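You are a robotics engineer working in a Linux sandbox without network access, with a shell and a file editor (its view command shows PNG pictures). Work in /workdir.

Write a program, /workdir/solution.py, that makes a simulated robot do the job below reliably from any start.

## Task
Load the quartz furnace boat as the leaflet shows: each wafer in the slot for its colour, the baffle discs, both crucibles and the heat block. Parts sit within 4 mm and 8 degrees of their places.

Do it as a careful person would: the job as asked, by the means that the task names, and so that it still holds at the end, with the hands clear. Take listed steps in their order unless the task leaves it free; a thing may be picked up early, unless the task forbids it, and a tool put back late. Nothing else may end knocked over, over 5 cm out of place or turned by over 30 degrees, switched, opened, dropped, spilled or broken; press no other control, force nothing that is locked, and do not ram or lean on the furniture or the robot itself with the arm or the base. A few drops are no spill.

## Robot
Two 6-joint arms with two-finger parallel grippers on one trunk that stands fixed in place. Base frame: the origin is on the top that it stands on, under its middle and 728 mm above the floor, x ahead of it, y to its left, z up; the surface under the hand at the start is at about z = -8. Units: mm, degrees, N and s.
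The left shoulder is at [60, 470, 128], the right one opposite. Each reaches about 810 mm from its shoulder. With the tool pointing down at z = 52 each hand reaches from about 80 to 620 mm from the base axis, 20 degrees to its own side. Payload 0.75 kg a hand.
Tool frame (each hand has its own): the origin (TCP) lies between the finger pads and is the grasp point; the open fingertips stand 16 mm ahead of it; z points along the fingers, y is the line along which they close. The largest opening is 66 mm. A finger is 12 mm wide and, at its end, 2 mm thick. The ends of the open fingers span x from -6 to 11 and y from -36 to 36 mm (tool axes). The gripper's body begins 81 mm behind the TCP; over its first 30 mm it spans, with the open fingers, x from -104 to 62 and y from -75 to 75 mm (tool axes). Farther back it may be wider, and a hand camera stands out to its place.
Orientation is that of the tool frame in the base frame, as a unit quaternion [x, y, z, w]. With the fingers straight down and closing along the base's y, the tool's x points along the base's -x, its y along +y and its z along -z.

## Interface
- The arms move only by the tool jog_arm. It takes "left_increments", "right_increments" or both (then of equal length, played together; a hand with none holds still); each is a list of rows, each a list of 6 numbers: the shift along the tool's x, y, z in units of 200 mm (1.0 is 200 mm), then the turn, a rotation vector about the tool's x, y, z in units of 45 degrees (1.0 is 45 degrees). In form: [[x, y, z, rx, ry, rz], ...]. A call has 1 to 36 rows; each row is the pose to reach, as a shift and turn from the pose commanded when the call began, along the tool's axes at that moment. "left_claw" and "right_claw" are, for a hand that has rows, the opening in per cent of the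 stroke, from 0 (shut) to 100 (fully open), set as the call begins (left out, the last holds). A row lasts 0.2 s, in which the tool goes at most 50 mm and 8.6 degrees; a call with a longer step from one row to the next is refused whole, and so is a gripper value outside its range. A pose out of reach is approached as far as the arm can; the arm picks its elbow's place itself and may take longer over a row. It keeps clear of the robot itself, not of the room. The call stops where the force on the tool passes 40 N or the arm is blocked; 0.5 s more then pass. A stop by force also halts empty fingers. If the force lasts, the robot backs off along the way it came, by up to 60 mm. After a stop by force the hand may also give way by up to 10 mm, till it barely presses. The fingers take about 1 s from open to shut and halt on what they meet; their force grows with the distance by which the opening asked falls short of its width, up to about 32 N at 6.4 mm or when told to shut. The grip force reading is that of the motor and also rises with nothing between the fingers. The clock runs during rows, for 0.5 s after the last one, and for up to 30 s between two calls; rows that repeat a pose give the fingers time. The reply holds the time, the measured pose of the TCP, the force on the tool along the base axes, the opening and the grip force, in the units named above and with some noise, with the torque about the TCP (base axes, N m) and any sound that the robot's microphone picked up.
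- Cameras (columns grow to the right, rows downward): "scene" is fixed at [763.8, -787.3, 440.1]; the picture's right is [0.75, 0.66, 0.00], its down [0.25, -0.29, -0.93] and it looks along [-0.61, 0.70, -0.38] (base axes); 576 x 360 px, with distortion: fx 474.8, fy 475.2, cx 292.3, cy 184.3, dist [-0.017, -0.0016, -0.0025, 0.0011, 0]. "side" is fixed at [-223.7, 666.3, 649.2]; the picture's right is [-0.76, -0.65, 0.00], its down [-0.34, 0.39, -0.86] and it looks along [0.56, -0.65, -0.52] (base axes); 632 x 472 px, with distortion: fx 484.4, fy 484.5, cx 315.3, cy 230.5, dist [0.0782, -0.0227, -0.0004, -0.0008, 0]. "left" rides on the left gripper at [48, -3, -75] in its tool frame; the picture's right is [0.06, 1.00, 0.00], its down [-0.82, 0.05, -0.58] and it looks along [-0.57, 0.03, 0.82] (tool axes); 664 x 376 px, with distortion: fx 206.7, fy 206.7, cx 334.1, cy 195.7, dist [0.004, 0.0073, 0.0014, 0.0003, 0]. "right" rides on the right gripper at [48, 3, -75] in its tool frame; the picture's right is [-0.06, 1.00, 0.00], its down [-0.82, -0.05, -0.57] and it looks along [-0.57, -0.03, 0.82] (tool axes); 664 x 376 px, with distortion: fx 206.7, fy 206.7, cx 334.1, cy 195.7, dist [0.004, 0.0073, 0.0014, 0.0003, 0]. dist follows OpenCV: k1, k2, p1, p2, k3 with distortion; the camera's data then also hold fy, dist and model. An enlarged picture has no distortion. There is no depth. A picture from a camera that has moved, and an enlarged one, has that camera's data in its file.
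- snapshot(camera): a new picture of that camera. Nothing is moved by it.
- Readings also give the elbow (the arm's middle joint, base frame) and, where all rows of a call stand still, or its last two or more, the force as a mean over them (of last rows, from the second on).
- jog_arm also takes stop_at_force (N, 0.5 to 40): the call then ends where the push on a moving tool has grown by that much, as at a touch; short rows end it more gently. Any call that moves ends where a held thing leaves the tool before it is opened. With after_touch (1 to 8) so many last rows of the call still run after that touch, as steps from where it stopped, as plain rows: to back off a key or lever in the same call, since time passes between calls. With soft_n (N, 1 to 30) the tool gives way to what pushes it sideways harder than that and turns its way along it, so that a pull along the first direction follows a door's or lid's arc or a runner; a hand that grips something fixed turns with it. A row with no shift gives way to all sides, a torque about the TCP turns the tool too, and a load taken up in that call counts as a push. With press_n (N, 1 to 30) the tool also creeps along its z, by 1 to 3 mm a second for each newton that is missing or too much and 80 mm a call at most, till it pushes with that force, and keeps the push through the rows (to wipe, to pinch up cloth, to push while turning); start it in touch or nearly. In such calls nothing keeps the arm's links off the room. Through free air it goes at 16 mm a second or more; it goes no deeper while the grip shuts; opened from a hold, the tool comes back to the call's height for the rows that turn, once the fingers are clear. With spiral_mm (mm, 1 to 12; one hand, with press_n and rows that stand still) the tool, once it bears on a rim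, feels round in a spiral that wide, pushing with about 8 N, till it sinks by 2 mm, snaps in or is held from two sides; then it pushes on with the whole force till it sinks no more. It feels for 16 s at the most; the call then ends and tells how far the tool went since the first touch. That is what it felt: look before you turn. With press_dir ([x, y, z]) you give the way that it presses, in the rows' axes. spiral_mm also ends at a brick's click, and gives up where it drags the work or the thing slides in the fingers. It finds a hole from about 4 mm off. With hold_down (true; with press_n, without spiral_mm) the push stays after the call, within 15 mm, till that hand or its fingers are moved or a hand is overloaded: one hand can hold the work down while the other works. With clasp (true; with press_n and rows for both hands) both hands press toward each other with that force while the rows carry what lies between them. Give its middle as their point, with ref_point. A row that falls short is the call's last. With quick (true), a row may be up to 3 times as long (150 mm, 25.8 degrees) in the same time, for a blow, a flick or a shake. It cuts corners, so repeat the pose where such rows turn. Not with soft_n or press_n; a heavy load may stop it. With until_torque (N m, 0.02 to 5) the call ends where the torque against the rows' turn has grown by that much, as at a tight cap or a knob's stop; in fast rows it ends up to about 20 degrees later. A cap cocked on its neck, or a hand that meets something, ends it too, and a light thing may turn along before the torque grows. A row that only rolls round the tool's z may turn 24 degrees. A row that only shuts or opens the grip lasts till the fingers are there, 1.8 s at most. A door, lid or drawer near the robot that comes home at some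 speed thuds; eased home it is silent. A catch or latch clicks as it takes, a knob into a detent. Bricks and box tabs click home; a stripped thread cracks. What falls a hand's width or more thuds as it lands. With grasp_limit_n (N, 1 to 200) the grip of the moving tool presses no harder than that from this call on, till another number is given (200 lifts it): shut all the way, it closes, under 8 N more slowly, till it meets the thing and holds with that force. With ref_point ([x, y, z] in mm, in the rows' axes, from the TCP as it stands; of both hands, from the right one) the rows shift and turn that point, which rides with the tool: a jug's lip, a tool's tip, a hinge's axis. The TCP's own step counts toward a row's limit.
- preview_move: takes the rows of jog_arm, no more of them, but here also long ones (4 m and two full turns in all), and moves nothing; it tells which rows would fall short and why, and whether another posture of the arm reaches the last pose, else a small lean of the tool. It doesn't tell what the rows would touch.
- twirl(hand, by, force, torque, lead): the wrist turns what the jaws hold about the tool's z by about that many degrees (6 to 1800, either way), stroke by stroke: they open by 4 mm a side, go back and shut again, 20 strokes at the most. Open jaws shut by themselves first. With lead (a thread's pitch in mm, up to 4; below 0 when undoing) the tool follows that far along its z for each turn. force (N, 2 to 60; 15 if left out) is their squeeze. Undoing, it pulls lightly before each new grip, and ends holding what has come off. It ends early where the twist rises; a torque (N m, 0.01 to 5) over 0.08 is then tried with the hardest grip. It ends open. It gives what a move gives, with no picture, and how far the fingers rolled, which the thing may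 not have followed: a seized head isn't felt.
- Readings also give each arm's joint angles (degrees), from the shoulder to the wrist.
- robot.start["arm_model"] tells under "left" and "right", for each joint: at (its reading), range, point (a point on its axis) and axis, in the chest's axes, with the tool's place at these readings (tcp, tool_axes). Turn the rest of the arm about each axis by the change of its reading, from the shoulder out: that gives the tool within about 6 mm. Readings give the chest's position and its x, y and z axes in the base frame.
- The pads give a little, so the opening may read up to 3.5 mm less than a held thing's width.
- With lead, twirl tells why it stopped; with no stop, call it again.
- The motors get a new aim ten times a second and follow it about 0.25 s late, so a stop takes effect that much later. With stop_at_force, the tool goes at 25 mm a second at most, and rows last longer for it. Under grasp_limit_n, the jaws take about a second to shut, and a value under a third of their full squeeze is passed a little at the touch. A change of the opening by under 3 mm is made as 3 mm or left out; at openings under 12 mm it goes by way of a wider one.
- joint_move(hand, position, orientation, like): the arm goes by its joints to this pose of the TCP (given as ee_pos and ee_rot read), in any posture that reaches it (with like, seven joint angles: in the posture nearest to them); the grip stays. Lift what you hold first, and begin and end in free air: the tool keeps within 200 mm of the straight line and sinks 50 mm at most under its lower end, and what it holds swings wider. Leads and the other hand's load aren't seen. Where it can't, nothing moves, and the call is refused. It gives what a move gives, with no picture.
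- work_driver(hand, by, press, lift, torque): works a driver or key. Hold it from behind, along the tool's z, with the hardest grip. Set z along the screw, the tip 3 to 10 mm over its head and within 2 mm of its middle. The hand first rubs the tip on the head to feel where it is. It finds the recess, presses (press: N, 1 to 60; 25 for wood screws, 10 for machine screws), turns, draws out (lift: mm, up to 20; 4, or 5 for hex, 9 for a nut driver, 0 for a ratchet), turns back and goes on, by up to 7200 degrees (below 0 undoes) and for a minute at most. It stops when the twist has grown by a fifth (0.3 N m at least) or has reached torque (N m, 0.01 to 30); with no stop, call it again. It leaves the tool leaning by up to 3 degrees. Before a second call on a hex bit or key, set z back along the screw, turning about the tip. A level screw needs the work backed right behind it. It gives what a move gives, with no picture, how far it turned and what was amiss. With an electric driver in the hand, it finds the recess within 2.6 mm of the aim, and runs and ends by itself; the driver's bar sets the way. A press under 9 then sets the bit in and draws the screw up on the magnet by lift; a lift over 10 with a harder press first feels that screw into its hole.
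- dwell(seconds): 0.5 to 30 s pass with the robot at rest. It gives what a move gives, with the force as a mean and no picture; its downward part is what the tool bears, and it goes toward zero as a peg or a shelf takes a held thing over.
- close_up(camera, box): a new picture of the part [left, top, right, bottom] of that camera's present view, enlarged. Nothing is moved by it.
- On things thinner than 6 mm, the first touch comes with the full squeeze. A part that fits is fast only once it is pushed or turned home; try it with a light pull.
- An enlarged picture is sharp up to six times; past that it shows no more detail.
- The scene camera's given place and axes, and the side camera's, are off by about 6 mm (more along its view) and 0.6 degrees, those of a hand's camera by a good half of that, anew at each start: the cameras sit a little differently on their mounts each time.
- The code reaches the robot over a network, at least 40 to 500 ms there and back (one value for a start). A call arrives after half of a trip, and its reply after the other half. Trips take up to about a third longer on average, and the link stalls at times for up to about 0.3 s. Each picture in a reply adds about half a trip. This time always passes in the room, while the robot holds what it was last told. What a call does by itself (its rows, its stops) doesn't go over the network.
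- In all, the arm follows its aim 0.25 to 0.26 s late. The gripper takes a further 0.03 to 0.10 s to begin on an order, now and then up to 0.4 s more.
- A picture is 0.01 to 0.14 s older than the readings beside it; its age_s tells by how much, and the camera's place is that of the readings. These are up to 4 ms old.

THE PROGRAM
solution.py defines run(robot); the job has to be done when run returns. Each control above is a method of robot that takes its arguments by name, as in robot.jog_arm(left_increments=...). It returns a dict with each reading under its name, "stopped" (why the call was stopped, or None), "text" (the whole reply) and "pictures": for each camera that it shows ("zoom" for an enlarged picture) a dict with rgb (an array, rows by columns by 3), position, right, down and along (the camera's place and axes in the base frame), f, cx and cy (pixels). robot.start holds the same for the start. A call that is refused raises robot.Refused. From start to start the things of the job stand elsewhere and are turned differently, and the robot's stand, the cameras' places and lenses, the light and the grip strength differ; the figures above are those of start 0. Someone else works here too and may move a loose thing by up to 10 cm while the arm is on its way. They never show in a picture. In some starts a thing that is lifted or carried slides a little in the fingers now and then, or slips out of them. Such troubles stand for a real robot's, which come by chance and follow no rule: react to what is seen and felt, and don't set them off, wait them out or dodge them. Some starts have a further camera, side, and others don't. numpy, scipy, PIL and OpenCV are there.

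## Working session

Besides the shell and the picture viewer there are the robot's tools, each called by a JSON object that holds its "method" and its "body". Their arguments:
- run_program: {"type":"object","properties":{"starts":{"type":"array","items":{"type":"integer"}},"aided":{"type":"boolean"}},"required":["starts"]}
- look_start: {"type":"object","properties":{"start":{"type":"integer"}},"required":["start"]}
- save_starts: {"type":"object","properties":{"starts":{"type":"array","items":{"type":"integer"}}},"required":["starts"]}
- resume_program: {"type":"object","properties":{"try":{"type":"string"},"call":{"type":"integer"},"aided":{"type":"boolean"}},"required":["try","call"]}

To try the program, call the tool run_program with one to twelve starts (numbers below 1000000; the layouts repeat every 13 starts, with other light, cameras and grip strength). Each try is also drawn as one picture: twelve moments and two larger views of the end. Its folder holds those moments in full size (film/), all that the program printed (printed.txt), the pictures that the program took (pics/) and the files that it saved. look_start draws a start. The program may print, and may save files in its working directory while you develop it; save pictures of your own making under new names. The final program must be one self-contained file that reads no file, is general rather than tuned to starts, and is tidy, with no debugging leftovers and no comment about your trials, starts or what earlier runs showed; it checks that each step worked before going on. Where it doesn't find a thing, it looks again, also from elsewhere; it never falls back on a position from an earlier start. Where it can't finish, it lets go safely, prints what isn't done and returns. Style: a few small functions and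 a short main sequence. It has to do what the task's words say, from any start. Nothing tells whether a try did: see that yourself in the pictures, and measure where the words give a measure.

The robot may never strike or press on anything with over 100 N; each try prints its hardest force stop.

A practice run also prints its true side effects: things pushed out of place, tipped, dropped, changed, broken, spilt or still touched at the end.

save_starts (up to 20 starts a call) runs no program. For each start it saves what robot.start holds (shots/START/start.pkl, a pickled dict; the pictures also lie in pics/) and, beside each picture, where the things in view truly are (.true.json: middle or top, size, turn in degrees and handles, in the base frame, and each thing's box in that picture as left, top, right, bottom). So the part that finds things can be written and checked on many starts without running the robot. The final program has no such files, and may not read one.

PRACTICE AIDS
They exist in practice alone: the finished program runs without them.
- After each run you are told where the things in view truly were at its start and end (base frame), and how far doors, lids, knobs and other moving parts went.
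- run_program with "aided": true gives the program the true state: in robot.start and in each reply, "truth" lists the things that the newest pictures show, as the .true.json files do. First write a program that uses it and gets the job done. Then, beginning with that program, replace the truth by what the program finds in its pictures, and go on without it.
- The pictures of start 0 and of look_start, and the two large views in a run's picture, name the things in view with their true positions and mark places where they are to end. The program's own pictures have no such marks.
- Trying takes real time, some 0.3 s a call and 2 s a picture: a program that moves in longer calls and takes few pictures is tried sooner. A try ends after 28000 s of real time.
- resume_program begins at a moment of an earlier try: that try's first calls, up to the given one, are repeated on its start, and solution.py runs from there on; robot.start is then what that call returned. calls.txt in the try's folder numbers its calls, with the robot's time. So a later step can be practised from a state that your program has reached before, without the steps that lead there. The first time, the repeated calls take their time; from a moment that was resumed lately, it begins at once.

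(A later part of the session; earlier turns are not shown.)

{"method": "run_program", "body": {"starts": [109,113,114,115,116,117,118,119,120,121,123,124], "aided": true}}

```text
start 109: the program ran to its end; ended at 825 s after 402 calls; force stops 0; side effects: none; picture: runs/015_start109/film.png
truly, at the start (base frame, mm): coated wafer middle [232.0, 174.0, 34.0], turned 1.0 degrees; dummy wafer middle [262.0, 174.0, 34.0], turned 1.0 degrees; baffle disc middle [292.0, 175.0, 34.0], turned 1.0 degrees; coated wafer middle [322.0, 175.0, 34.0], turned 1.0 degrees; coated wafer middle [352.0, 176.0, 34.0], turned 1.0 degrees; coated wafer middle [242.0, -436.0, 34.0], turned 1.0 degrees; coated wafer middle [272.0, -436.0, 34.0], turned 1.0 degrees; baffle disc middle [302.0, -435.0, 34.0], turned 1.0 degrees; coated wafer middle [332.0, -435.0, 34.0], turned 1.0 degrees; dummy wafer middle [362.0, -434.0, 34.0], turned 1.0 degrees; sulfur crucible middle [383.0, -148.0, 10.0], turned -15.0 degrees; oxide crucible middle [368.0, 291.0, 10.0], turned 16.0 degrees; heat block middle [572.0, -351.0, 22.0], turned 53.0 degrees; gun chimney middle [271.0, 584.0, 94.0], turned -89.0 degrees; ground shield middle [271.0, 584.0, 54.0], turned -89.0 degrees; eroded target middle [263.0, 414.0, 27.0], turned -89.0 degrees
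truly, at the end (base frame, mm): coated wafer middle [314.0, -222.0, 40.0], turned -89.0 degrees; dummy wafer middle [312.0, -89.0, 40.0], turned -89.0 degrees; baffle disc middle [311.0, -68.0, 40.0], turned -89.0 degrees; coated wafer middle [313.0, -199.0, 40.0], turned -89.0 degrees; coated wafer middle [313.0, -178.0, 40.0], turned -89.0 degrees; coated wafer middle [313.0, -155.0, 40.0], turned 91.0 degrees; coated wafer middle [312.0, -112.0, 40.0], turned -89.0 degrees; baffle disc middle [314.0, -265.0, 40.0], turned -89.0 degrees; coated wafer middle [312.0, -134.0, 40.0], turned -89.0 degrees; dummy wafer middle [314.0, -244.0, 40.0], turned 91.0 degrees; sulfur crucible middle [309.0, 37.0, 22.0], turned 91.0 degrees; oxide crucible middle [310.0, -19.0, 22.0], turned 91.0 degrees; heat block middle [315.0, -305.0, 35.0], turned -89.0 degrees; gun chimney middle [271.0, 584.0, 94.0], turned -89.0 degrees; ground shield middle [271.0, 584.0, 54.0], turned -89.0 degrees; eroded target middle [263.0, 414.0, 27.0], turned -89.0 degrees

start 113: the program ran to its end; ended at 43 s after 20 calls; force stops 0; side effects: none; picture: runs/015_start113/film.png
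truly, at the start (base frame, mm): coated wafer middle [232.0, 129.0, 26.0], turned -4.0 degrees; dummy wafer middle [261.0, 127.0, 26.0], turned -4.0 degrees; baffle disc middle [291.0, 125.0, 26.0], turned -4.0 degrees; coated wafer middle [321.0, 123.0, 26.0], turned -4.0 degrees; coated wafer middle [351.0, 121.0, 26.0], turned -4.0 degrees; coated wafer middle [192.0, -480.0, 26.0], turned -4.0 degrees; coated wafer middle [222.0, -482.0, 26.0], turned -4.0 degrees; baffle disc middle [252.0, -484.0, 26.0], turned -4.0 degrees; coated wafer middle [282.0, -486.0, 26.0], turned -4.0 degrees; dummy wafer middle [312.0, -488.0, 26.0], turned -4.0 degrees; sulfur crucible middle [154.0, -167.0, 2.0], turned 109.0 degrees; oxide crucible middle [351.0, -253.0, 2.0], turned 133.0 degrees; heat block middle [395.0, -338.0, 15.0], turned -119.0 degrees; quartz boat middle [287.0, -180.0, 14.0], turned -94.0 degrees; furnace boat leaflet middle [617.0, -156.0, 124.0], turned -96.0 degrees; eroded target middle [282.0, 366.0, 19.0], turned -94.0 degrees
truly, at the end (base frame, mm): coated wafer middle [232.0, 129.0, 26.0], turned -4.0 degrees; dummy wafer middle [261.0, 127.0, 26.0], turned -4.0 degrees; baffle disc middle [291.0, 125.0, 26.0], turned -4.0 degrees; coated wafer middle [321.0, 123.0, 26.0], turned -4.0 degrees; coated wafer middle [351.0, 121.0, 26.0], turned -4.0 degrees; coated wafer middle [192.0, -480.0, 26.0], turned -4.0 degrees; coated wafer middle [222.0, -482.0, 26.0], turned -4.0 degrees; baffle disc middle [252.0, -484.0, 26.0], turned -4.0 degrees; coated wafer middle [282.0, -486.0, 26.0], turned -4.0 degrees; dummy wafer middle [312.0, -488.0, 26.0], turned -4.0 degrees; sulfur crucible middle [154.0, -167.0, 2.0], turned 109.0 degrees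; oxide crucible middle [351.0, -253.0, 2.0], turned 133.0 degrees; heat block middle [395.0, -338.0, 15.0], turned -119.0 degrees; quartz boat middle [287.0, -180.0, 14.0], turned -94.0 degrees; furnace boat leaflet middle [617.0, -156.0, 124.0], turned -96.0 degrees; eroded target middle [282.0, 366.0, 19.0], turned -94.0 degrees
Stopped, as the right arm refuses a move: row 2 steps farther than a row can; nothing moved. Not loaded: oxide crucible, sulfur crucible, heat block, coated wafer of slot 6, coated wafer of slot 8, baffle disc of slot 1, coated wafer of slot 7, dummy wafer of slot 2, coated wafer of slot 3, dummy wafer of slot 9, baffle disc of slot 10, coated wafer of slot 4, coated wafer of slot 5

start 114: the program ran to its end; ended at 622 s after 361 calls; force stops 0; side effects: none; picture: runs/015_start114/film.png
truly, at the start (base frame, mm): coated wafer middle [219.0, 115.0, 29.0], turned 3.0 degrees; dummy wafer middle [249.0, 117.0, 29.0], turned 3.0 degrees; baffle disc middle [279.0, 119.0, 29.0], turned 3.0 degrees; coated wafer middle [309.0, 120.0, 29.0], turned 3.0 degrees; coated wafer middle [339.0, 122.0, 29.0], turned 3.0 degrees; coated wafer middle [252.0, -494.0, 29.0], turned 3.0 degrees; coated wafer middle [282.0, -492.0, 29.0], turned 3.0 degrees; baffle disc middle [312.0, -491.0, 29.0], turned 3.0 degrees; coated wafer middle [342.0, -489.0, 29.0], turned 3.0 degrees; dummy wafer middle [372.0, -487.0, 29.0], turned 3.0 degrees; sulfur crucible middle [154.0, 61.0, 5.0], turned 41.0 degrees; oxide crucible middle [441.0, 201.0, 5.0], turned 41.0 degrees; heat block middle [466.0, -194.0, 18.0], turned -66.0 degrees; gun chimney middle [242.0, 527.0, 89.0], turned -87.0 degrees; ground shield middle [242.0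, 527.0, 49.0], turned -87.0 degrees; magnetron leaflet middle [611.0, 547.0, 127.0], turned -87.0 degrees
truly, at the end (base frame, mm): coated wafer middle [315.0, -277.0, 35.0], turned 93.0 degrees; dummy wafer middle [308.0, -145.0, 35.0], turned -87.0 degrees; baffle disc middle [307.0, -123.0, 35.0], turned 93.0 degrees; coated wafer middle [314.0, -255.0, 35.0], turned 93.0 degrees; coated wafer middle [313.0, -233.0, 35.0], turned -87.0 degrees; coated wafer middle [312.0, -211.0, 35.0], turned -87.0 degrees; coated wafer middle [310.0, -167.0, 35.0], turned 93.0 degrees; baffle disc middle [318.0, -321.0, 35.0], turned 93.0 degrees; coated wafer middle [311.0, -189.0, 35.0], turned -87.0 degrees; dummy wafer middle [317.0, -299.0, 35.0], turned -87.0 degrees; sulfur crucible middle [302.0, -19.0, 17.0], turned 93.0 degrees; oxide crucible middle [304.0, -75.0, 17.0], turned -86.0 degrees; heat block middle [320.0, -360.0, 30.0], turned 93.0 degrees; gun chimney middle [242.0, 527.0, 89.0], turned -87.0 degrees; ground shield middle [242.0, 527.0, 49.0], turned -87.0 degrees; eroded target middle [241.0, 357.0, 22.0], turned -87.0 degrees

start 115: the program ran to its end; ended at 29 s after 12 calls; force stops 1, the hardest at 40 N; side effects: none; picture: runs/015_start115/film.png
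truly, at the start (base frame, mm): coated wafer middle [240.0, 210.0, 35.0], turned 2.0 degrees; dummy wafer middle [270.0, 211.0, 35.0], turned 2.0 degrees; baffle disc middle [300.0, 213.0, 35.0], turned 2.0 degrees; coated wafer middle [330.0, 214.0, 35.0], turned 2.0 degrees; coated wafer middle [360.0, 215.0, 35.0], turned 2.0 degrees; coated wafer middle [266.0, -399.0, 35.0], turned 2.0 degrees; coated wafer middle [296.0, -398.0, 35.0], turned 2.0 degrees; baffle disc middle [326.0, -397.0, 35.0], turned 2.0 degrees; coated wafer middle [356.0, -395.0, 35.0], turned 2.0 degrees; dummy wafer middle [386.0, -394.0, 35.0], turned 2.0 degrees; sulfur crucible middle [447.0, -159.0, 11.0], turned -47.0 degrees; oxide crucible middle [181.0, -240.0, 11.0], turned 125.0 degrees; heat block middle [433.0, -73.0, 23.0], turned 169.0 degrees; quartz boat middle [328.0, -91.0, 23.0], turned -88.0 degrees; furnace boat leaflet middle [624.0, -82.0, 132.0], turned -80.0 degrees
truly, at the end (base frame, mm): coated wafer middle [240.0, 210.0, 35.0], turned 2.0 degrees; dummy wafer middle [270.0, 211.0, 35.0], turned 2.0 degrees; baffle disc middle [300.0, 213.0, 35.0], turned 2.0 degrees; coated wafer middle [330.0, 214.0, 35.0], turned 2.0 degrees; coated wafer middle [360.0, 215.0, 35.0], turned 2.0 degrees; coated wafer middle [266.0, -399.0, 35.0], turned 2.0 degrees; coated wafer middle [296.0, -398.0, 35.0], turned 2.0 degrees; baffle disc middle [326.0, -397.0, 35.0], turned 2.0 degrees; coated wafer middle [356.0, -395.0, 35.0], turned 2.0 degrees; dummy wafer middle [386.0, -394.0, 35.0], turned 2.0 degrees; sulfur crucible middle [447.0, -159.0, 11.0], turned -47.0 degrees; oxide crucible middle [181.0, -240.0, 11.0], turned 125.0 degrees; heat block middle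 [433.0, -73.0, 23.0], turned 169.0 degrees; quartz boat middle [328.0, -91.0, 23.0], turned -88.0 degrees; furnace boat leaflet middle [624.0, -82.0, 132.0], turned -80.0 degrees
Stopped, as the right arm stopped in row 24 (right hand): the force on the tool passed its limit at 40 N (the readings are from after the stop) (hand on the other arm); the commanded pose is now the measured one. Not loaded: oxide crucible, sulfur crucible, heat block, disc, disc, disc, disc, disc, disc, disc, disc, disc, disc

start 116: the program ran to its end; ended at 564 s after 344 calls; force stops 0; side effects: none; picture: runs/015_start116/film.png
truly, at the start (base frame, mm): coated wafer middle [254.0, 187.0, 32.0], turned 1.0 degrees; dummy wafer middle [284.0, 187.0, 32.0], turned 1.0 degrees; baffle disc middle [314.0, 188.0, 32.0], turned 1.0 degrees; coated wafer middle [344.0, 188.0, 32.0], turned 1.0 degrees; coated wafer middle [374.0, 189.0, 32.0], turned 1.0 degrees; coated wafer middle [266.0, -423.0, 32.0], turned 1.0 degrees; coated wafer middle [296.0, -423.0, 32.0], turned 1.0 degrees; baffle disc middle [326.0, -422.0, 32.0], turned 1.0 degrees; coated wafer middle [356.0, -421.0, 32.0], turned 1.0 degrees; dummy wafer middle [386.0, -421.0, 32.0], turned 1.0 degrees; sulfur crucible middle [447.0, 23.0, 8.0], turned 35.0 degrees; oxide crucible middle [212.0, -172.0, 8.0], turned 53.0 degrees; heat block middle [499.0, -417.0, 20.0], turned 72.0 degrees; gun chimney middle [291.0, 598.0, 92.0], turned -89.0 degrees; eroded target middle [285.0, 427.0, 25.0], turned -89.0 degrees; ground shield middle [291.0, 598.0, 52.0], turned -89.0 degrees
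truly, at the end (base frame, mm): coated wafer middle [337.0, -209.0, 38.0], turned -89.0 degrees; dummy wafer middle [337.0, -231.0, 38.0], turned -89.0 degrees; baffle disc middle [334.0, -55.0, 38.0], turned -89.0 degrees; coated wafer middle [336.0, -187.0, 38.0], turned -89.0 degrees; coated wafer middle [336.0, -165.0, 38.0], turned -89.0 degrees; coated wafer middle [335.0, -143.0, 38.0], turned -89.0 degrees; coated wafer middle [335.0, -99.0, 38.0], turned -88.0 degrees; baffle disc middle [338.0, -253.0, 38.0], turned -89.0 degrees; coated wafer middle [335.0, -121.0, 38.0], turned -89.0 degrees; dummy wafer middle [334.0, -76.0, 38.0], turned -89.0 degrees; sulfur crucible middle [331.0, 50.0, 20.0], turned 91.0 degrees; oxide crucible middle [333.0, -6.0, 20.0], turned 91.0 degrees; heat block middle [338.0, -292.0, 33.0], turned -89.0 degrees; gun chimney middle [291.0, 598.0, 92.0], turned -89.0 degrees; eroded target middle [285.0, 427.0, 25.0], turned -89.0 degrees; ground shield middle [291.0, 598.0, 52.0], turned -89.0 degrees

start 117: the program ran to its end; ended at 717 s after 376 calls; force stops 0; side effects: none; picture: runs/015_start117/film.png
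truly, at the start (base frame, mm): coated wafer middle [220.0, 155.0, 34.0], turned 2.0 degrees; dummy wafer middle [250.0, 156.0, 34.0], turned 2.0 degrees; baffle disc middle [280.0, 158.0, 34.0], turned 2.0 degrees; coated wafer middle [310.0, 159.0, 34.0], turned 2.0 degrees; coated wafer middle [340.0, 160.0, 34.0], turned 2.0 degrees; coated wafer middle [245.0, -454.0, 34.0], turned 2.0 degrees; coated wafer middle [274.0, -453.0, 34.0], turned 2.0 degrees; baffle disc middle [304.0, -452.0, 34.0], turned 2.0 degrees; coated wafer middle [334.0, -451.0, 34.0], turned 2.0 degrees; dummy wafer middle [364.0, -450.0, 34.0], turned 2.0 degrees; sulfur crucible middle [426.0, -138.0, 10.0], turned 95.0 degrees; oxide crucible middle [85.0, 117.0, 10.0], turned -79.0 degrees; heat block middle [214.0, -302.0, 22.0], turned 83.0 degrees; eroded target middle [246.0, 396.0, 27.0], turned -88.0 degrees; magnetron leaflet middle [618.0, 581.0, 132.0], turned -88.0 degrees; scrap tray middle [282.0, 753.0, 12.0], turned -88.0 degrees
truly, at the end (base frame, mm): coated wafer middle [311.0, -239.0, 40.0], turned 93.0 degrees; dummy wafer middle [306.0, -107.0, 40.0], turned -88.0 degrees; baffle disc middle [305.0, -85.0, 40.0], turned -88.0 degrees; coated wafer middle [310.0, -216.0, 40.0], turned -88.0 degrees; coated wafer middle [309.0, -195.0, 40.0], turned -88.0 degrees; coated wafer middle [308.0, -172.0, 40.0], turned 92.0 degrees; coated wafer middle [307.0, -129.0, 40.0], turned -88.0 degrees; baffle disc middle [313.0, -283.0, 40.0], turned 92.0 degrees; coated wafer middle [308.0, -150.0, 40.0], turned -88.0 degrees; dummy wafer middle [312.0, -260.0, 40.0], turned -88.0 degrees; sulfur crucible middle [301.0, 20.0, 22.0], turned -88.0 degrees; oxide crucible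 middle [303.0, -37.0, 22.0], turned 92.0 degrees; heat block middle [314.0, -322.0, 36.0], turned -88.0 degrees; eroded target middle [246.0, 396.0, 27.0], turned -88.0 degrees; quartz boat middle [307.0, -147.0, 22.0], turned -88.0 degrees; magnetron leaflet middle [618.0, 581.0, 132.0], turned -88.0 degrees
oxide crucible: the left camera does not find the boat
oxide crucible: something is in the left hand's way

start 118: the program ran to its end; ended at 576 s after 303 calls; force stops 0; side effects: none; picture: runs/015_start118/film.png
truly, at the start (base frame, mm): coated wafer middle [216.0, 108.0, 28.0], turned 0.0 degrees; dummy wafer middle [246.0, 108.0, 28.0], turned 0.0 degrees; baffle disc middle [276.0, 108.0, 28.0], turned 0.0 degrees; coated wafer middle [306.0, 108.0, 28.0], turned 0.0 degrees; coated wafer middle [336.0, 108.0, 28.0], turned 0.0 degrees; coated wafer middle [246.0, -502.0, 28.0], turned 0.0 degrees; baffle disc middle [276.0, -502.0, 28.0], turned 0.0 degrees; coated wafer middle [306.0, -502.0, 28.0], turned 0.0 degrees; dummy wafer middle [336.0, -502.0, 28.0], turned 0.0 degrees; sulfur crucible middle [359.0, -197.0, 4.0], turned 2.0 degrees; oxide crucible middle [138.0, 17.0, 4.0], turned 45.0 degrees; heat block middle [490.0, -379.0, 17.0], turned -29.0 degrees; gun chimney middle [261.0, 518.0, 88.0], turned -90.0 degrees; ground shield middle [261.0, 518.0, 48.0], turned -90.0 degrees; magnetron leaflet middle [630.0, 518.0, 126.0], turned -90.0 degrees; scrap tray middle [301.0, 703.0, 6.0], turned -90.0 degrees
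truly, at the end (base frame, mm): coated wafer middle [291.0, -289.0, 34.0], turned 90.0 degrees; dummy wafer middle [291.0, -157.0, 34.0], turned 90.0 degrees; baffle disc middle [291.0, -135.0, 34.0], turned 90.0 degrees; coated wafer middle [291.0, -266.0, 34.0], turned -90.0 degrees; coated wafer middle [291.0, -245.0, 34.0], turned 90.0 degrees; coated wafer middle [291.0, -223.0, 34.0], turned -90.0 degrees; coated wafer middle [291.0, -179.0, 34.0], turned -90.0 degrees; baffle disc middle [291.0, -333.0, 34.0], turned 90.0 degrees; coated wafer middle [291.0, -201.0, 34.0], turned 91.0 degrees; dummy wafer middle [291.0, -310.0, 34.0], turned 90.0 degrees; sulfur crucible middle [292.0, -31.0, 16.0], turned 89.0 degrees; oxide crucible middle [292.0, -87.0, 16.0], turned 90.0 degrees; heat block middle [291.0, -372.0, 30.0], turned -90.0 degrees; gun chimney middle [261.0, 518.0, 88.0], turned -90.0 degrees; ground shield middle [261.0, 518.0, 48.0], turned -90.0 degrees; magnetron leaflet middle [630.0, 518.0, 126.0], turned -90.0 degrees

start 119: the program ran to its end; ended at 30 s after 12 calls; force stops 1, the hardest at 40 N; side effects: none; picture: runs/015_start119/film.png
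truly, at the start (base frame, mm): coated wafer middle [196.0, 229.0, 33.0], turned 0.0 degrees; dummy wafer middle [226.0, 229.0, 33.0], turned 0.0 degrees; baffle disc middle [256.0, 229.0, 33.0], turned 0.0 degrees; coated wafer middle [286.0, 229.0, 33.0], turned 0.0 degrees; coated wafer middle [316.0, 229.0, 33.0], turned 0.0 degrees; coated wafer middle [196.0, -381.0, 33.0], turned 0.0 degrees; coated wafer middle [226.0, -381.0, 33.0], turned 0.0 degrees; baffle disc middle [256.0, -381.0, 33.0], turned 0.0 degrees; coated wafer middle [286.0, -381.0, 33.0], turned 0.0 degrees; dummy wafer middle [316.0, -381.0, 33.0], turned 0.0 degrees; sulfur crucible middle [410.0, 138.0, 9.0], turned -54.0 degrees; oxide crucible middle [63.0, -82.0, 9.0], turned 90.0 degrees; heat block middle [156.0, -54.0, 21.0], turned 78.0 degrees; quartz boat middle [271.0, -76.0, 21.0], turned -90.0 degrees; furnace boat leaflet middle [538.0, -179.0, 130.0], turned -75.0 degrees
truly, at the end (base frame, mm): coated wafer middle [196.0, 229.0, 33.0], turned 0.0 degrees; dummy wafer middle [226.0, 229.0, 33.0], turned 0.0 degrees; baffle disc middle [256.0, 229.0, 33.0], turned 0.0 degrees; coated wafer middle [286.0, 229.0, 33.0], turned 0.0 degrees; coated wafer middle [316.0, 229.0, 33.0], turned 0.0 degrees; coated wafer middle [196.0, -381.0, 33.0], turned 0.0 degrees; coated wafer middle [226.0, -381.0, 33.0], turned 0.0 degrees; baffle disc middle [256.0, -381.0, 33.0], turned 0.0 degrees; coated wafer middle [286.0, -381.0, 33.0], turned 0.0 degrees; dummy wafer middle [316.0, -381.0, 33.0], turned 0.0 degrees; sulfur crucible middle [410.0, 138.0, 9.0], turned -54.0 degrees; oxide crucible middle [63.0, -82.0, 9.0], turned 90.0 degrees; heat block middle [156.0, -54.0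, 21.0], turned 78.0 degrees; quartz boat middle [271.0, -76.0, 21.0], turned -90.0 degrees; furnace boat leaflet middle [538.0, -179.0, 130.0], turned -75.0 degrees
Stopped, as the right arm stopped in row 22 (right hand): the force on the tool passed its limit at 40 N (the readings are from after the stop) (hand on the other arm); the commanded pose is now the measured one. Not loaded: oxide crucible, sulfur crucible, heat block, disc, disc, disc, disc, disc, disc, disc, disc, disc, disc

start 120: the program ran to its end; ended at 680 s after 350 calls; force stops 0; side effects: none; picture: runs/015_start120/film.png
truly, at the start (base frame, mm): coated wafer middle [233.0, 187.0, 26.0], turned -1.0 degrees; dummy wafer middle [263.0, 186.0, 26.0], turned -1.0 degrees; baffle disc middle [293.0, 186.0, 26.0], turned -1.0 degrees; coated wafer middle [323.0, 186.0, 26.0], turned -1.0 degrees; coated wafer middle [353.0, 185.0, 26.0], turned -1.0 degrees; coated wafer middle [226.0, -423.0, 26.0], turned -1.0 degrees; coated wafer middle [256.0, -424.0, 26.0], turned -1.0 degrees; baffle disc middle [286.0, -424.0, 26.0], turned -1.0 degrees; coated wafer middle [316.0, -424.0, 26.0], turned -1.0 degrees; dummy wafer middle [346.0, -425.0, 26.0], turned -1.0 degrees; sulfur crucible middle [410.0, 236.0, 2.0], turned 162.0 degrees; oxide crucible middle [206.0, -241.0, 2.0], turned 45.0 degrees; heat block middle [156.0, -154.0, 14.0], turned -32.0 degrees; gun chimney middle [282.0, 596.0, 86.0], turned -91.0 degrees; ground shield middle [282.0, 596.0, 46.0], turned -91.0 degrees; eroded target middle [270.0, 426.0, 19.0], turned -91.0 degrees
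truly, at the end (base frame, mm): coated wafer middle [304.0, -123.0, 32.0], turned -91.0 degrees; dummy wafer middle [305.0, -79.0, 32.0], turned -91.0 degrees; baffle disc middle [305.0, -58.0, 32.0], turned -91.0 degrees; coated wafer middle [304.0, -189.0, 32.0], turned -91.0 degrees; coated wafer middle [304.0, -146.0, 32.0], turned -91.0 degrees; coated wafer middle [304.0, -167.0, 32.0], turned 89.0 degrees; coated wafer middle [305.0, -101.0, 32.0], turned -90.0 degrees; baffle disc middle [303.0, -255.0, 32.0], turned -91.0 degrees; coated wafer middle [303.0, -211.0, 32.0], turned -91.0 degrees; dummy wafer middle [303.0, -233.0, 32.0], turned -91.0 degrees; sulfur crucible middle [306.0, 47.0, 14.0], turned 89.0 degrees; oxide crucible middle [305.0, -10.0, 14.0], turned 90.0 degrees; heat block middle [303.0, -295.0, 27.0], turned -91.0 degrees; gun chimney middle [282.0, 596.0, 86.0], turned -91.0 degrees; eroded target middle [270.0, 426.0, 19.0], turned -91.0 degrees; ground shield middle [282.0, 596.0, 46.0], turned -91.0 degrees

start 121: the program ran to its end; ended at 171 s after 90 calls; force stops 2, the hardest at 40 N; side effects: none; picture: runs/015_start121/film.png
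truly, at the start (base frame, mm): coated wafer middle [201.0, 220.0, 28.0], turned 7.0 degrees; dummy wafer middle [230.0, 223.0, 28.0], turned 7.0 degrees; baffle disc middle [260.0, 227.0, 28.0], turned 7.0 degrees; coated wafer middle [290.0, 231.0, 28.0], turned 7.0 degrees; coated wafer middle [320.0, 235.0, 28.0], turned 7.0 degrees; coated wafer middle [278.0, -385.0, 28.0], turned 7.0 degrees; coated wafer middle [308.0, -382.0, 28.0], turned 7.0 degrees; baffle disc middle [338.0, -378.0, 28.0], turned 7.0 degrees; coated wafer middle [367.0, -374.0, 28.0], turned 7.0 degrees; dummy wafer middle [397.0, -370.0, 28.0], turned 7.0 degrees; sulfur crucible middle [412.0, 190.0, 4.0], turned 117.0 degrees; oxide crucible middle [444.0, 49.0, 4.0], turned -86.0 degrees; heat block middle [477.0, -164.0, 16.0], turned 0.0 degrees; quartz boat middle [314.0, -73.0, 16.0], turned -83.0 degrees; furnace boat leaflet middle [659.0, -127.0, 126.0], turned -79.0 degrees
truly, at the end (base frame, mm): coated wafer middle [200.0, 220.0, 28.0], turned 7.0 degrees; dummy wafer middle [230.0, 223.0, 28.0], turned 7.0 degrees; baffle disc middle [260.0, 227.0, 28.0], turned 7.0 degrees; coated wafer middle [290.0, 231.0, 28.0], turned 7.0 degrees; coated wafer middle [320.0, 235.0, 28.0], turned 7.0 degrees; coated wafer middle [278.0, -385.0, 28.0], turned 7.0 degrees; coated wafer middle [308.0, -382.0, 28.0], turned 7.0 degrees; baffle disc middle [338.0, -378.0, 28.0], turned 7.0 degrees; coated wafer middle [367.0, -374.0, 28.0], turned 7.0 degrees; dummy wafer middle [397.0, -370.0, 28.0], turned 7.0 degrees; sulfur crucible middle [412.0, 190.0, 4.0], turned 117.0 degrees; oxide crucible middle [444.0, 49.0, 4.0], turned -86.0 degrees; heat block middle [477.0, -164.0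, 16.0], turned 0.0 degrees; quartz boat middle [314.0, -73.0, 16.0], turned -83.0 degrees; furnace boat leaflet middle [659.0, -127.0, 126.0], turned -79.0 degrees
coated wafer of slot 3: the right arm stopped in row 25 (right hand): the force on the tool passed its limit at 40 N (the readings are from after the stop) (hand on the other arm); the commanded pose is now the measured one
coated wafer of slot 3: something is in the right hand's way
coated wafer of slot 3: something is in the right hand's way
coated wafer of slot 3: something is in the right hand's way
coated wafer of slot 3: the right arm stopped in row 24 (right hand): the force on the tool passed its limit at 40 N (the readings are from after the stop) (hand on the other arm); the commanded pose is now the measured one
Stopped, as the coated wafer of slot 3 cannot be loaded. Not loaded: oxide crucible, sulfur crucible, heat block, coated wafer of slot 6, coated wafer of slot 8, baffle disc of slot 1, coated wafer of slot 7, dummy wafer of slot 9, coated wafer of slot 3, dummy wafer of slot 2, baffle disc of slot 10, coated wafer of slot 4, coated wafer of slot 5

start 123: the program ran to its end; ended at 30 s after 12 calls; force stops 1, the hardest at 40 N; side effects: none; picture: runs/015_start123/film.png
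truly, at the start (base frame, mm): coated wafer middle [220.0, 174.0, 29.0], turned 3.0 degrees; dummy wafer middle [250.0, 175.0, 29.0], turned 3.0 degrees; baffle disc middle [280.0, 176.0, 29.0], turned 3.0 degrees; coated wafer middle [310.0, 178.0, 29.0], turned 3.0 degrees; coated wafer middle [340.0, 179.0, 29.0], turned 3.0 degrees; coated wafer middle [249.0, -436.0, 29.0], turned 3.0 degrees; coated wafer middle [279.0, -434.0, 29.0], turned 3.0 degrees; baffle disc middle [309.0, -433.0, 29.0], turned 3.0 degrees; coated wafer middle [339.0, -431.0, 29.0], turned 3.0 degrees; dummy wafer middle [369.0, -430.0, 29.0], turned 3.0 degrees; sulfur crucible middle [375.0, -131.0, 5.0], turned -25.0 degrees; oxide crucible middle [98.0, -100.0, 5.0], turned 67.0 degrees; heat block middle [160.0, -182.0, 18.0], turned -63.0 degrees; quartz boat middle [309.0, -127.0, 17.0], turned -87.0 degrees; furnace boat leaflet middle [645.0, -137.0, 127.0], turned -93.0 degrees
truly, at the end (base frame, mm): coated wafer middle [220.0, 174.0, 29.0], turned 3.0 degrees; dummy wafer middle [250.0, 175.0, 29.0], turned 3.0 degrees; baffle disc middle [280.0, 176.0, 29.0], turned 3.0 degrees; coated wafer middle [310.0, 178.0, 29.0], turned 3.0 degrees; coated wafer middle [340.0, 179.0, 29.0], turned 3.0 degrees; coated wafer middle [249.0, -436.0, 29.0], turned 3.0 degrees; coated wafer middle [279.0, -434.0, 29.0], turned 3.0 degrees; baffle disc middle [309.0, -433.0, 29.0], turned 3.0 degrees; coated wafer middle [339.0, -431.0, 29.0], turned 3.0 degrees; dummy wafer middle [369.0, -430.0, 29.0], turned 3.0 degrees; sulfur crucible middle [375.0, -131.0, 5.0], turned -25.0 degrees; oxide crucible middle [98.0, -100.0, 5.0], turned 67.0 degrees; heat block middle [160.0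, -182.0, 18.0], turned -63.0 degrees; quartz boat middle [309.0, -127.0, 17.0], turned -87.0 degrees; furnace boat leaflet middle [645.0, -137.0, 127.0], turned -93.0 degrees
Stopped, as the right arm stopped in row 25 (right hand): the force on the tool passed its limit at 40 N (the readings are from after the stop) (hand on the other arm); the commanded pose is now the measured one. Not loaded: oxide crucible, sulfur crucible, heat block, disc, disc, disc, disc, disc, disc, disc, disc, disc, disc

start 124: the program ran to its end; ended at 32 s after 12 calls; force stops 1, the hardest at 43 N; side effects: none; picture: runs/015_start124/film.png
truly, at the start (base frame, mm): coated wafer middle [245.0, 166.0, 26.0], turned -3.0 degrees; dummy wafer middle [275.0, 165.0, 26.0], turned -3.0 degrees; baffle disc middle [305.0, 163.0, 26.0], turned -3.0 degrees; coated wafer middle [335.0, 162.0, 26.0], turned -3.0 degrees; coated wafer middle [365.0, 160.0, 26.0], turned -3.0 degrees; coated wafer middle [213.0, -443.0, 26.0], turned -3.0 degrees; coated wafer middle [243.0, -444.0, 26.0], turned -3.0 degrees; baffle disc middle [272.0, -446.0, 26.0], turned -3.0 degrees; coated wafer middle [302.0, -448.0, 26.0], turned -3.0 degrees; dummy wafer middle [332.0, -449.0, 26.0], turned -3.0 degrees; sulfur crucible middle [435.0, -236.0, 2.0], turned 118.0 degrees; oxide crucible middle [126.0, -223.0, 2.0], turned 83.0 degrees; heat block middle [363.0, -269.0, 15.0], turned -39.0 degrees; quartz boat middle [304.0, -142.0, 14.0], turned -93.0 degrees; furnace boat leaflet middle [603.0, -222.0, 124.0], turned -90.0 degrees
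truly, at the end (base frame, mm): coated wafer middle [245.0, 166.0, 26.0], turned -3.0 degrees; dummy wafer middle [275.0, 165.0, 26.0], turned -3.0 degrees; baffle disc middle [305.0, 163.0, 26.0], turned -3.0 degrees; coated wafer middle [335.0, 162.0, 26.0], turned -3.0 degrees; coated wafer middle [365.0, 160.0, 26.0], turned -3.0 degrees; coated wafer middle [213.0, -443.0, 26.0], turned -3.0 degrees; coated wafer middle [243.0, -444.0, 26.0], turned -3.0 degrees; baffle disc middle [272.0, -446.0, 26.0], turned -3.0 degrees; coated wafer middle [302.0, -448.0, 26.0], turned -3.0 degrees; dummy wafer middle [332.0, -449.0, 26.0], turned -3.0 degrees; sulfur crucible middle [435.0, -236.0, 2.0], turned 118.0 degrees; oxide crucible middle [126.0, -223.0, 2.0], turned 83.0 degrees; heat block middle [363.0, -269.0, 15.0], turned -39.0 degrees; quartz boat middle [304.0, -142.0, 14.0], turned -93.0 degrees; furnace boat leaflet middle [603.0, -222.0, 124.0], turned -90.0 degrees; eroded target middle [293.0, 404.0, 19.0], turned -93.0 degrees
Stopped, as the right arm stopped in row 25 (right hand): the force on the tool passed its limit at 43 N (the readings are from after the stop) (hand on the other arm); the commanded pose is now the measured one. Not loaded: oxide crucible, sulfur crucible, heat block, disc, disc, disc, disc, disc, disc, disc, disc, disc, disc
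```

```bash
cd /workdir && wc -l src/* && cat src/a_geom.py
```

```text
  105 src/a_geom.py
  240 src/b_vision.py
  165 src/c_parts.py
  303 src/d_arm.py
  291 src/e_job.py
 1104 total
"""Load the quartz furnace boat in the leaflet's order.

All poses are 4 x 4 matrices in mm. Unless said otherwise they are in the boat's frame: the origin on
the bench under the boat's middle, x across the boat away from the robot, y along it to the left, z up.
A hand's pose is that of the point between its fingertips. The arms' readings are only roughly true,
so each hand finds its pose by matching the edges of the boat and racks in its camera's picture.
"""
import itertools
from dataclasses import dataclass, replace

import cv2
import numpy as np
from numpy.linalg import inv, norm
from scipy.optimize import least_squares, linear_sum_assignment
from scipy.spatial.transform import Rotation

# ---------------------------------------------------------------- the work

SLOT_Y = -136.0 + 22.0 * np.arange(10)
POCKET_Y = (110.0, 166.0)
CRADLE_Y = -175.5
MARKS = np.array([(-42.0, y, 8.2) for y in (*SLOT_Y, *POCKET_Y)])
DUMMY_MARK = np.array([0.84, 0.847, 0.881])
RACKS = ((-14.9, -304.8), (-14.9, 304.8))
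RACK_X = (-60.0, -30.0, 0.0, 30.0, 60.0)
DISC_R, RACK_SEAT_Z, BOAT_SEAT_Z = 25.3, 35.1, 40.7
BOAT_TOP, RACK_TOP = 37.8, 31.9
RACK_BASE = (81.8, 30.2, 5.9)

# ---------------------------------------------------------------- the robot

SHOULDER = {"left": np.array([60.0, 470.0, 128.0]), "right": np.array([60.0, -470.0, 128.0])}
ELBOW, FOREARM, WRIST = np.array([59.55, 0.0, 300.0]), 300.0, 199.75
STROKE = 66.0
DOWN = np.diag([-1.0, 1.0, -1.0])


class Trouble(Exception):
    """A step did not work."""


def turn(axes, degrees):
    return Rotation.from_euler(axes, degrees, degrees=True).as_matrix()


def pose(position=(0, 0, 0), rotation=np.eye(3)):
    matrix = np.eye(4)
    matrix[:3, :3], matrix[:3, 3] = rotation, position
    return matrix


def nudge(step):
    """The pose for a shift (mm) and a rotation vector (degrees)."""
    return pose(step[:3], cv2.Rodrigues(np.radians(step[3:]))[0])


def step_between(a, b):
    """The shift and rotation vector that lead from pose a to pose b, along a's axes."""
    change = inv(a) @ b
    return np.r_[change[:3, 3], Rotation.from_matrix(change[:3, :3]).as_rotvec(degrees=True)]


def moved(matrix, points):
    return np.asarray(points, float) @ matrix[:3, :3].T + matrix[:3, 3]


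def raised(matrix, height):
    return pose((0, 0, height)) @ matrix


def turn_between(a, b):
    return norm(step_between(a, b)[3:])


def nearest(poses, other):
    return min(poses, key=lambda matrix: turn_between(matrix, other))


def hand_pose(position, yaw=0.0, tilt=0.0):
    """Fingers down, closing across the heading yaw, and pointing toward it by tilt."""
    return pose(position, turn("ZY", [yaw, -tilt]) @ DOWN)


FINGERTIP = pose((2.0, 0.0, 15.0))


def tool_from_joints(side, q):
    """The TCP's pose in the base frame."""
    upper = turn("ZY", q[:2])
    fore = upper @ turn("y", q[2])
    tool = fore @ turn("ZYZ", q[3:])
    return pose(SHOULDER[side] + upper @ ELBOW + fore[:, 2] * FOREARM + tool[:, 2] * WRIST, tool)


def joints_from_tool(side, tool):
    wrist = tool[:3, 3] - tool[:3, 2] * WRIST - SHOULDER[side]
    upper, crook = norm(ELBOW), np.arctan2(ELBOW[0], ELBOW[2])
    bend = np.arccos(np.clip((wrist @ wrist - upper ** 2 - FOREARM ** 2) / (2 * upper * FOREARM), -1, 0.995))
    lean = np.arctan2(norm(wrist[:2]), wrist[2]) - np.arctan2(FOREARM * np.sin(bend), upper + FOREARM * np.cos(bend))
    q = np.degrees([np.arctan2(wrist[1], wrist[0]), lean - crook, bend + crook])
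    rest = turn("ZY", [q[0], q[1] + q[2]]).T @ tool[:3, :3]
    return np.r_[q, np.degrees([np.arctan2(rest[1, 2], rest[0, 2]), np.arccos(np.clip(rest[2, 2], -1, 1)),
                                np.arctan2(rest[2, 1], -rest[2, 0])])]
```

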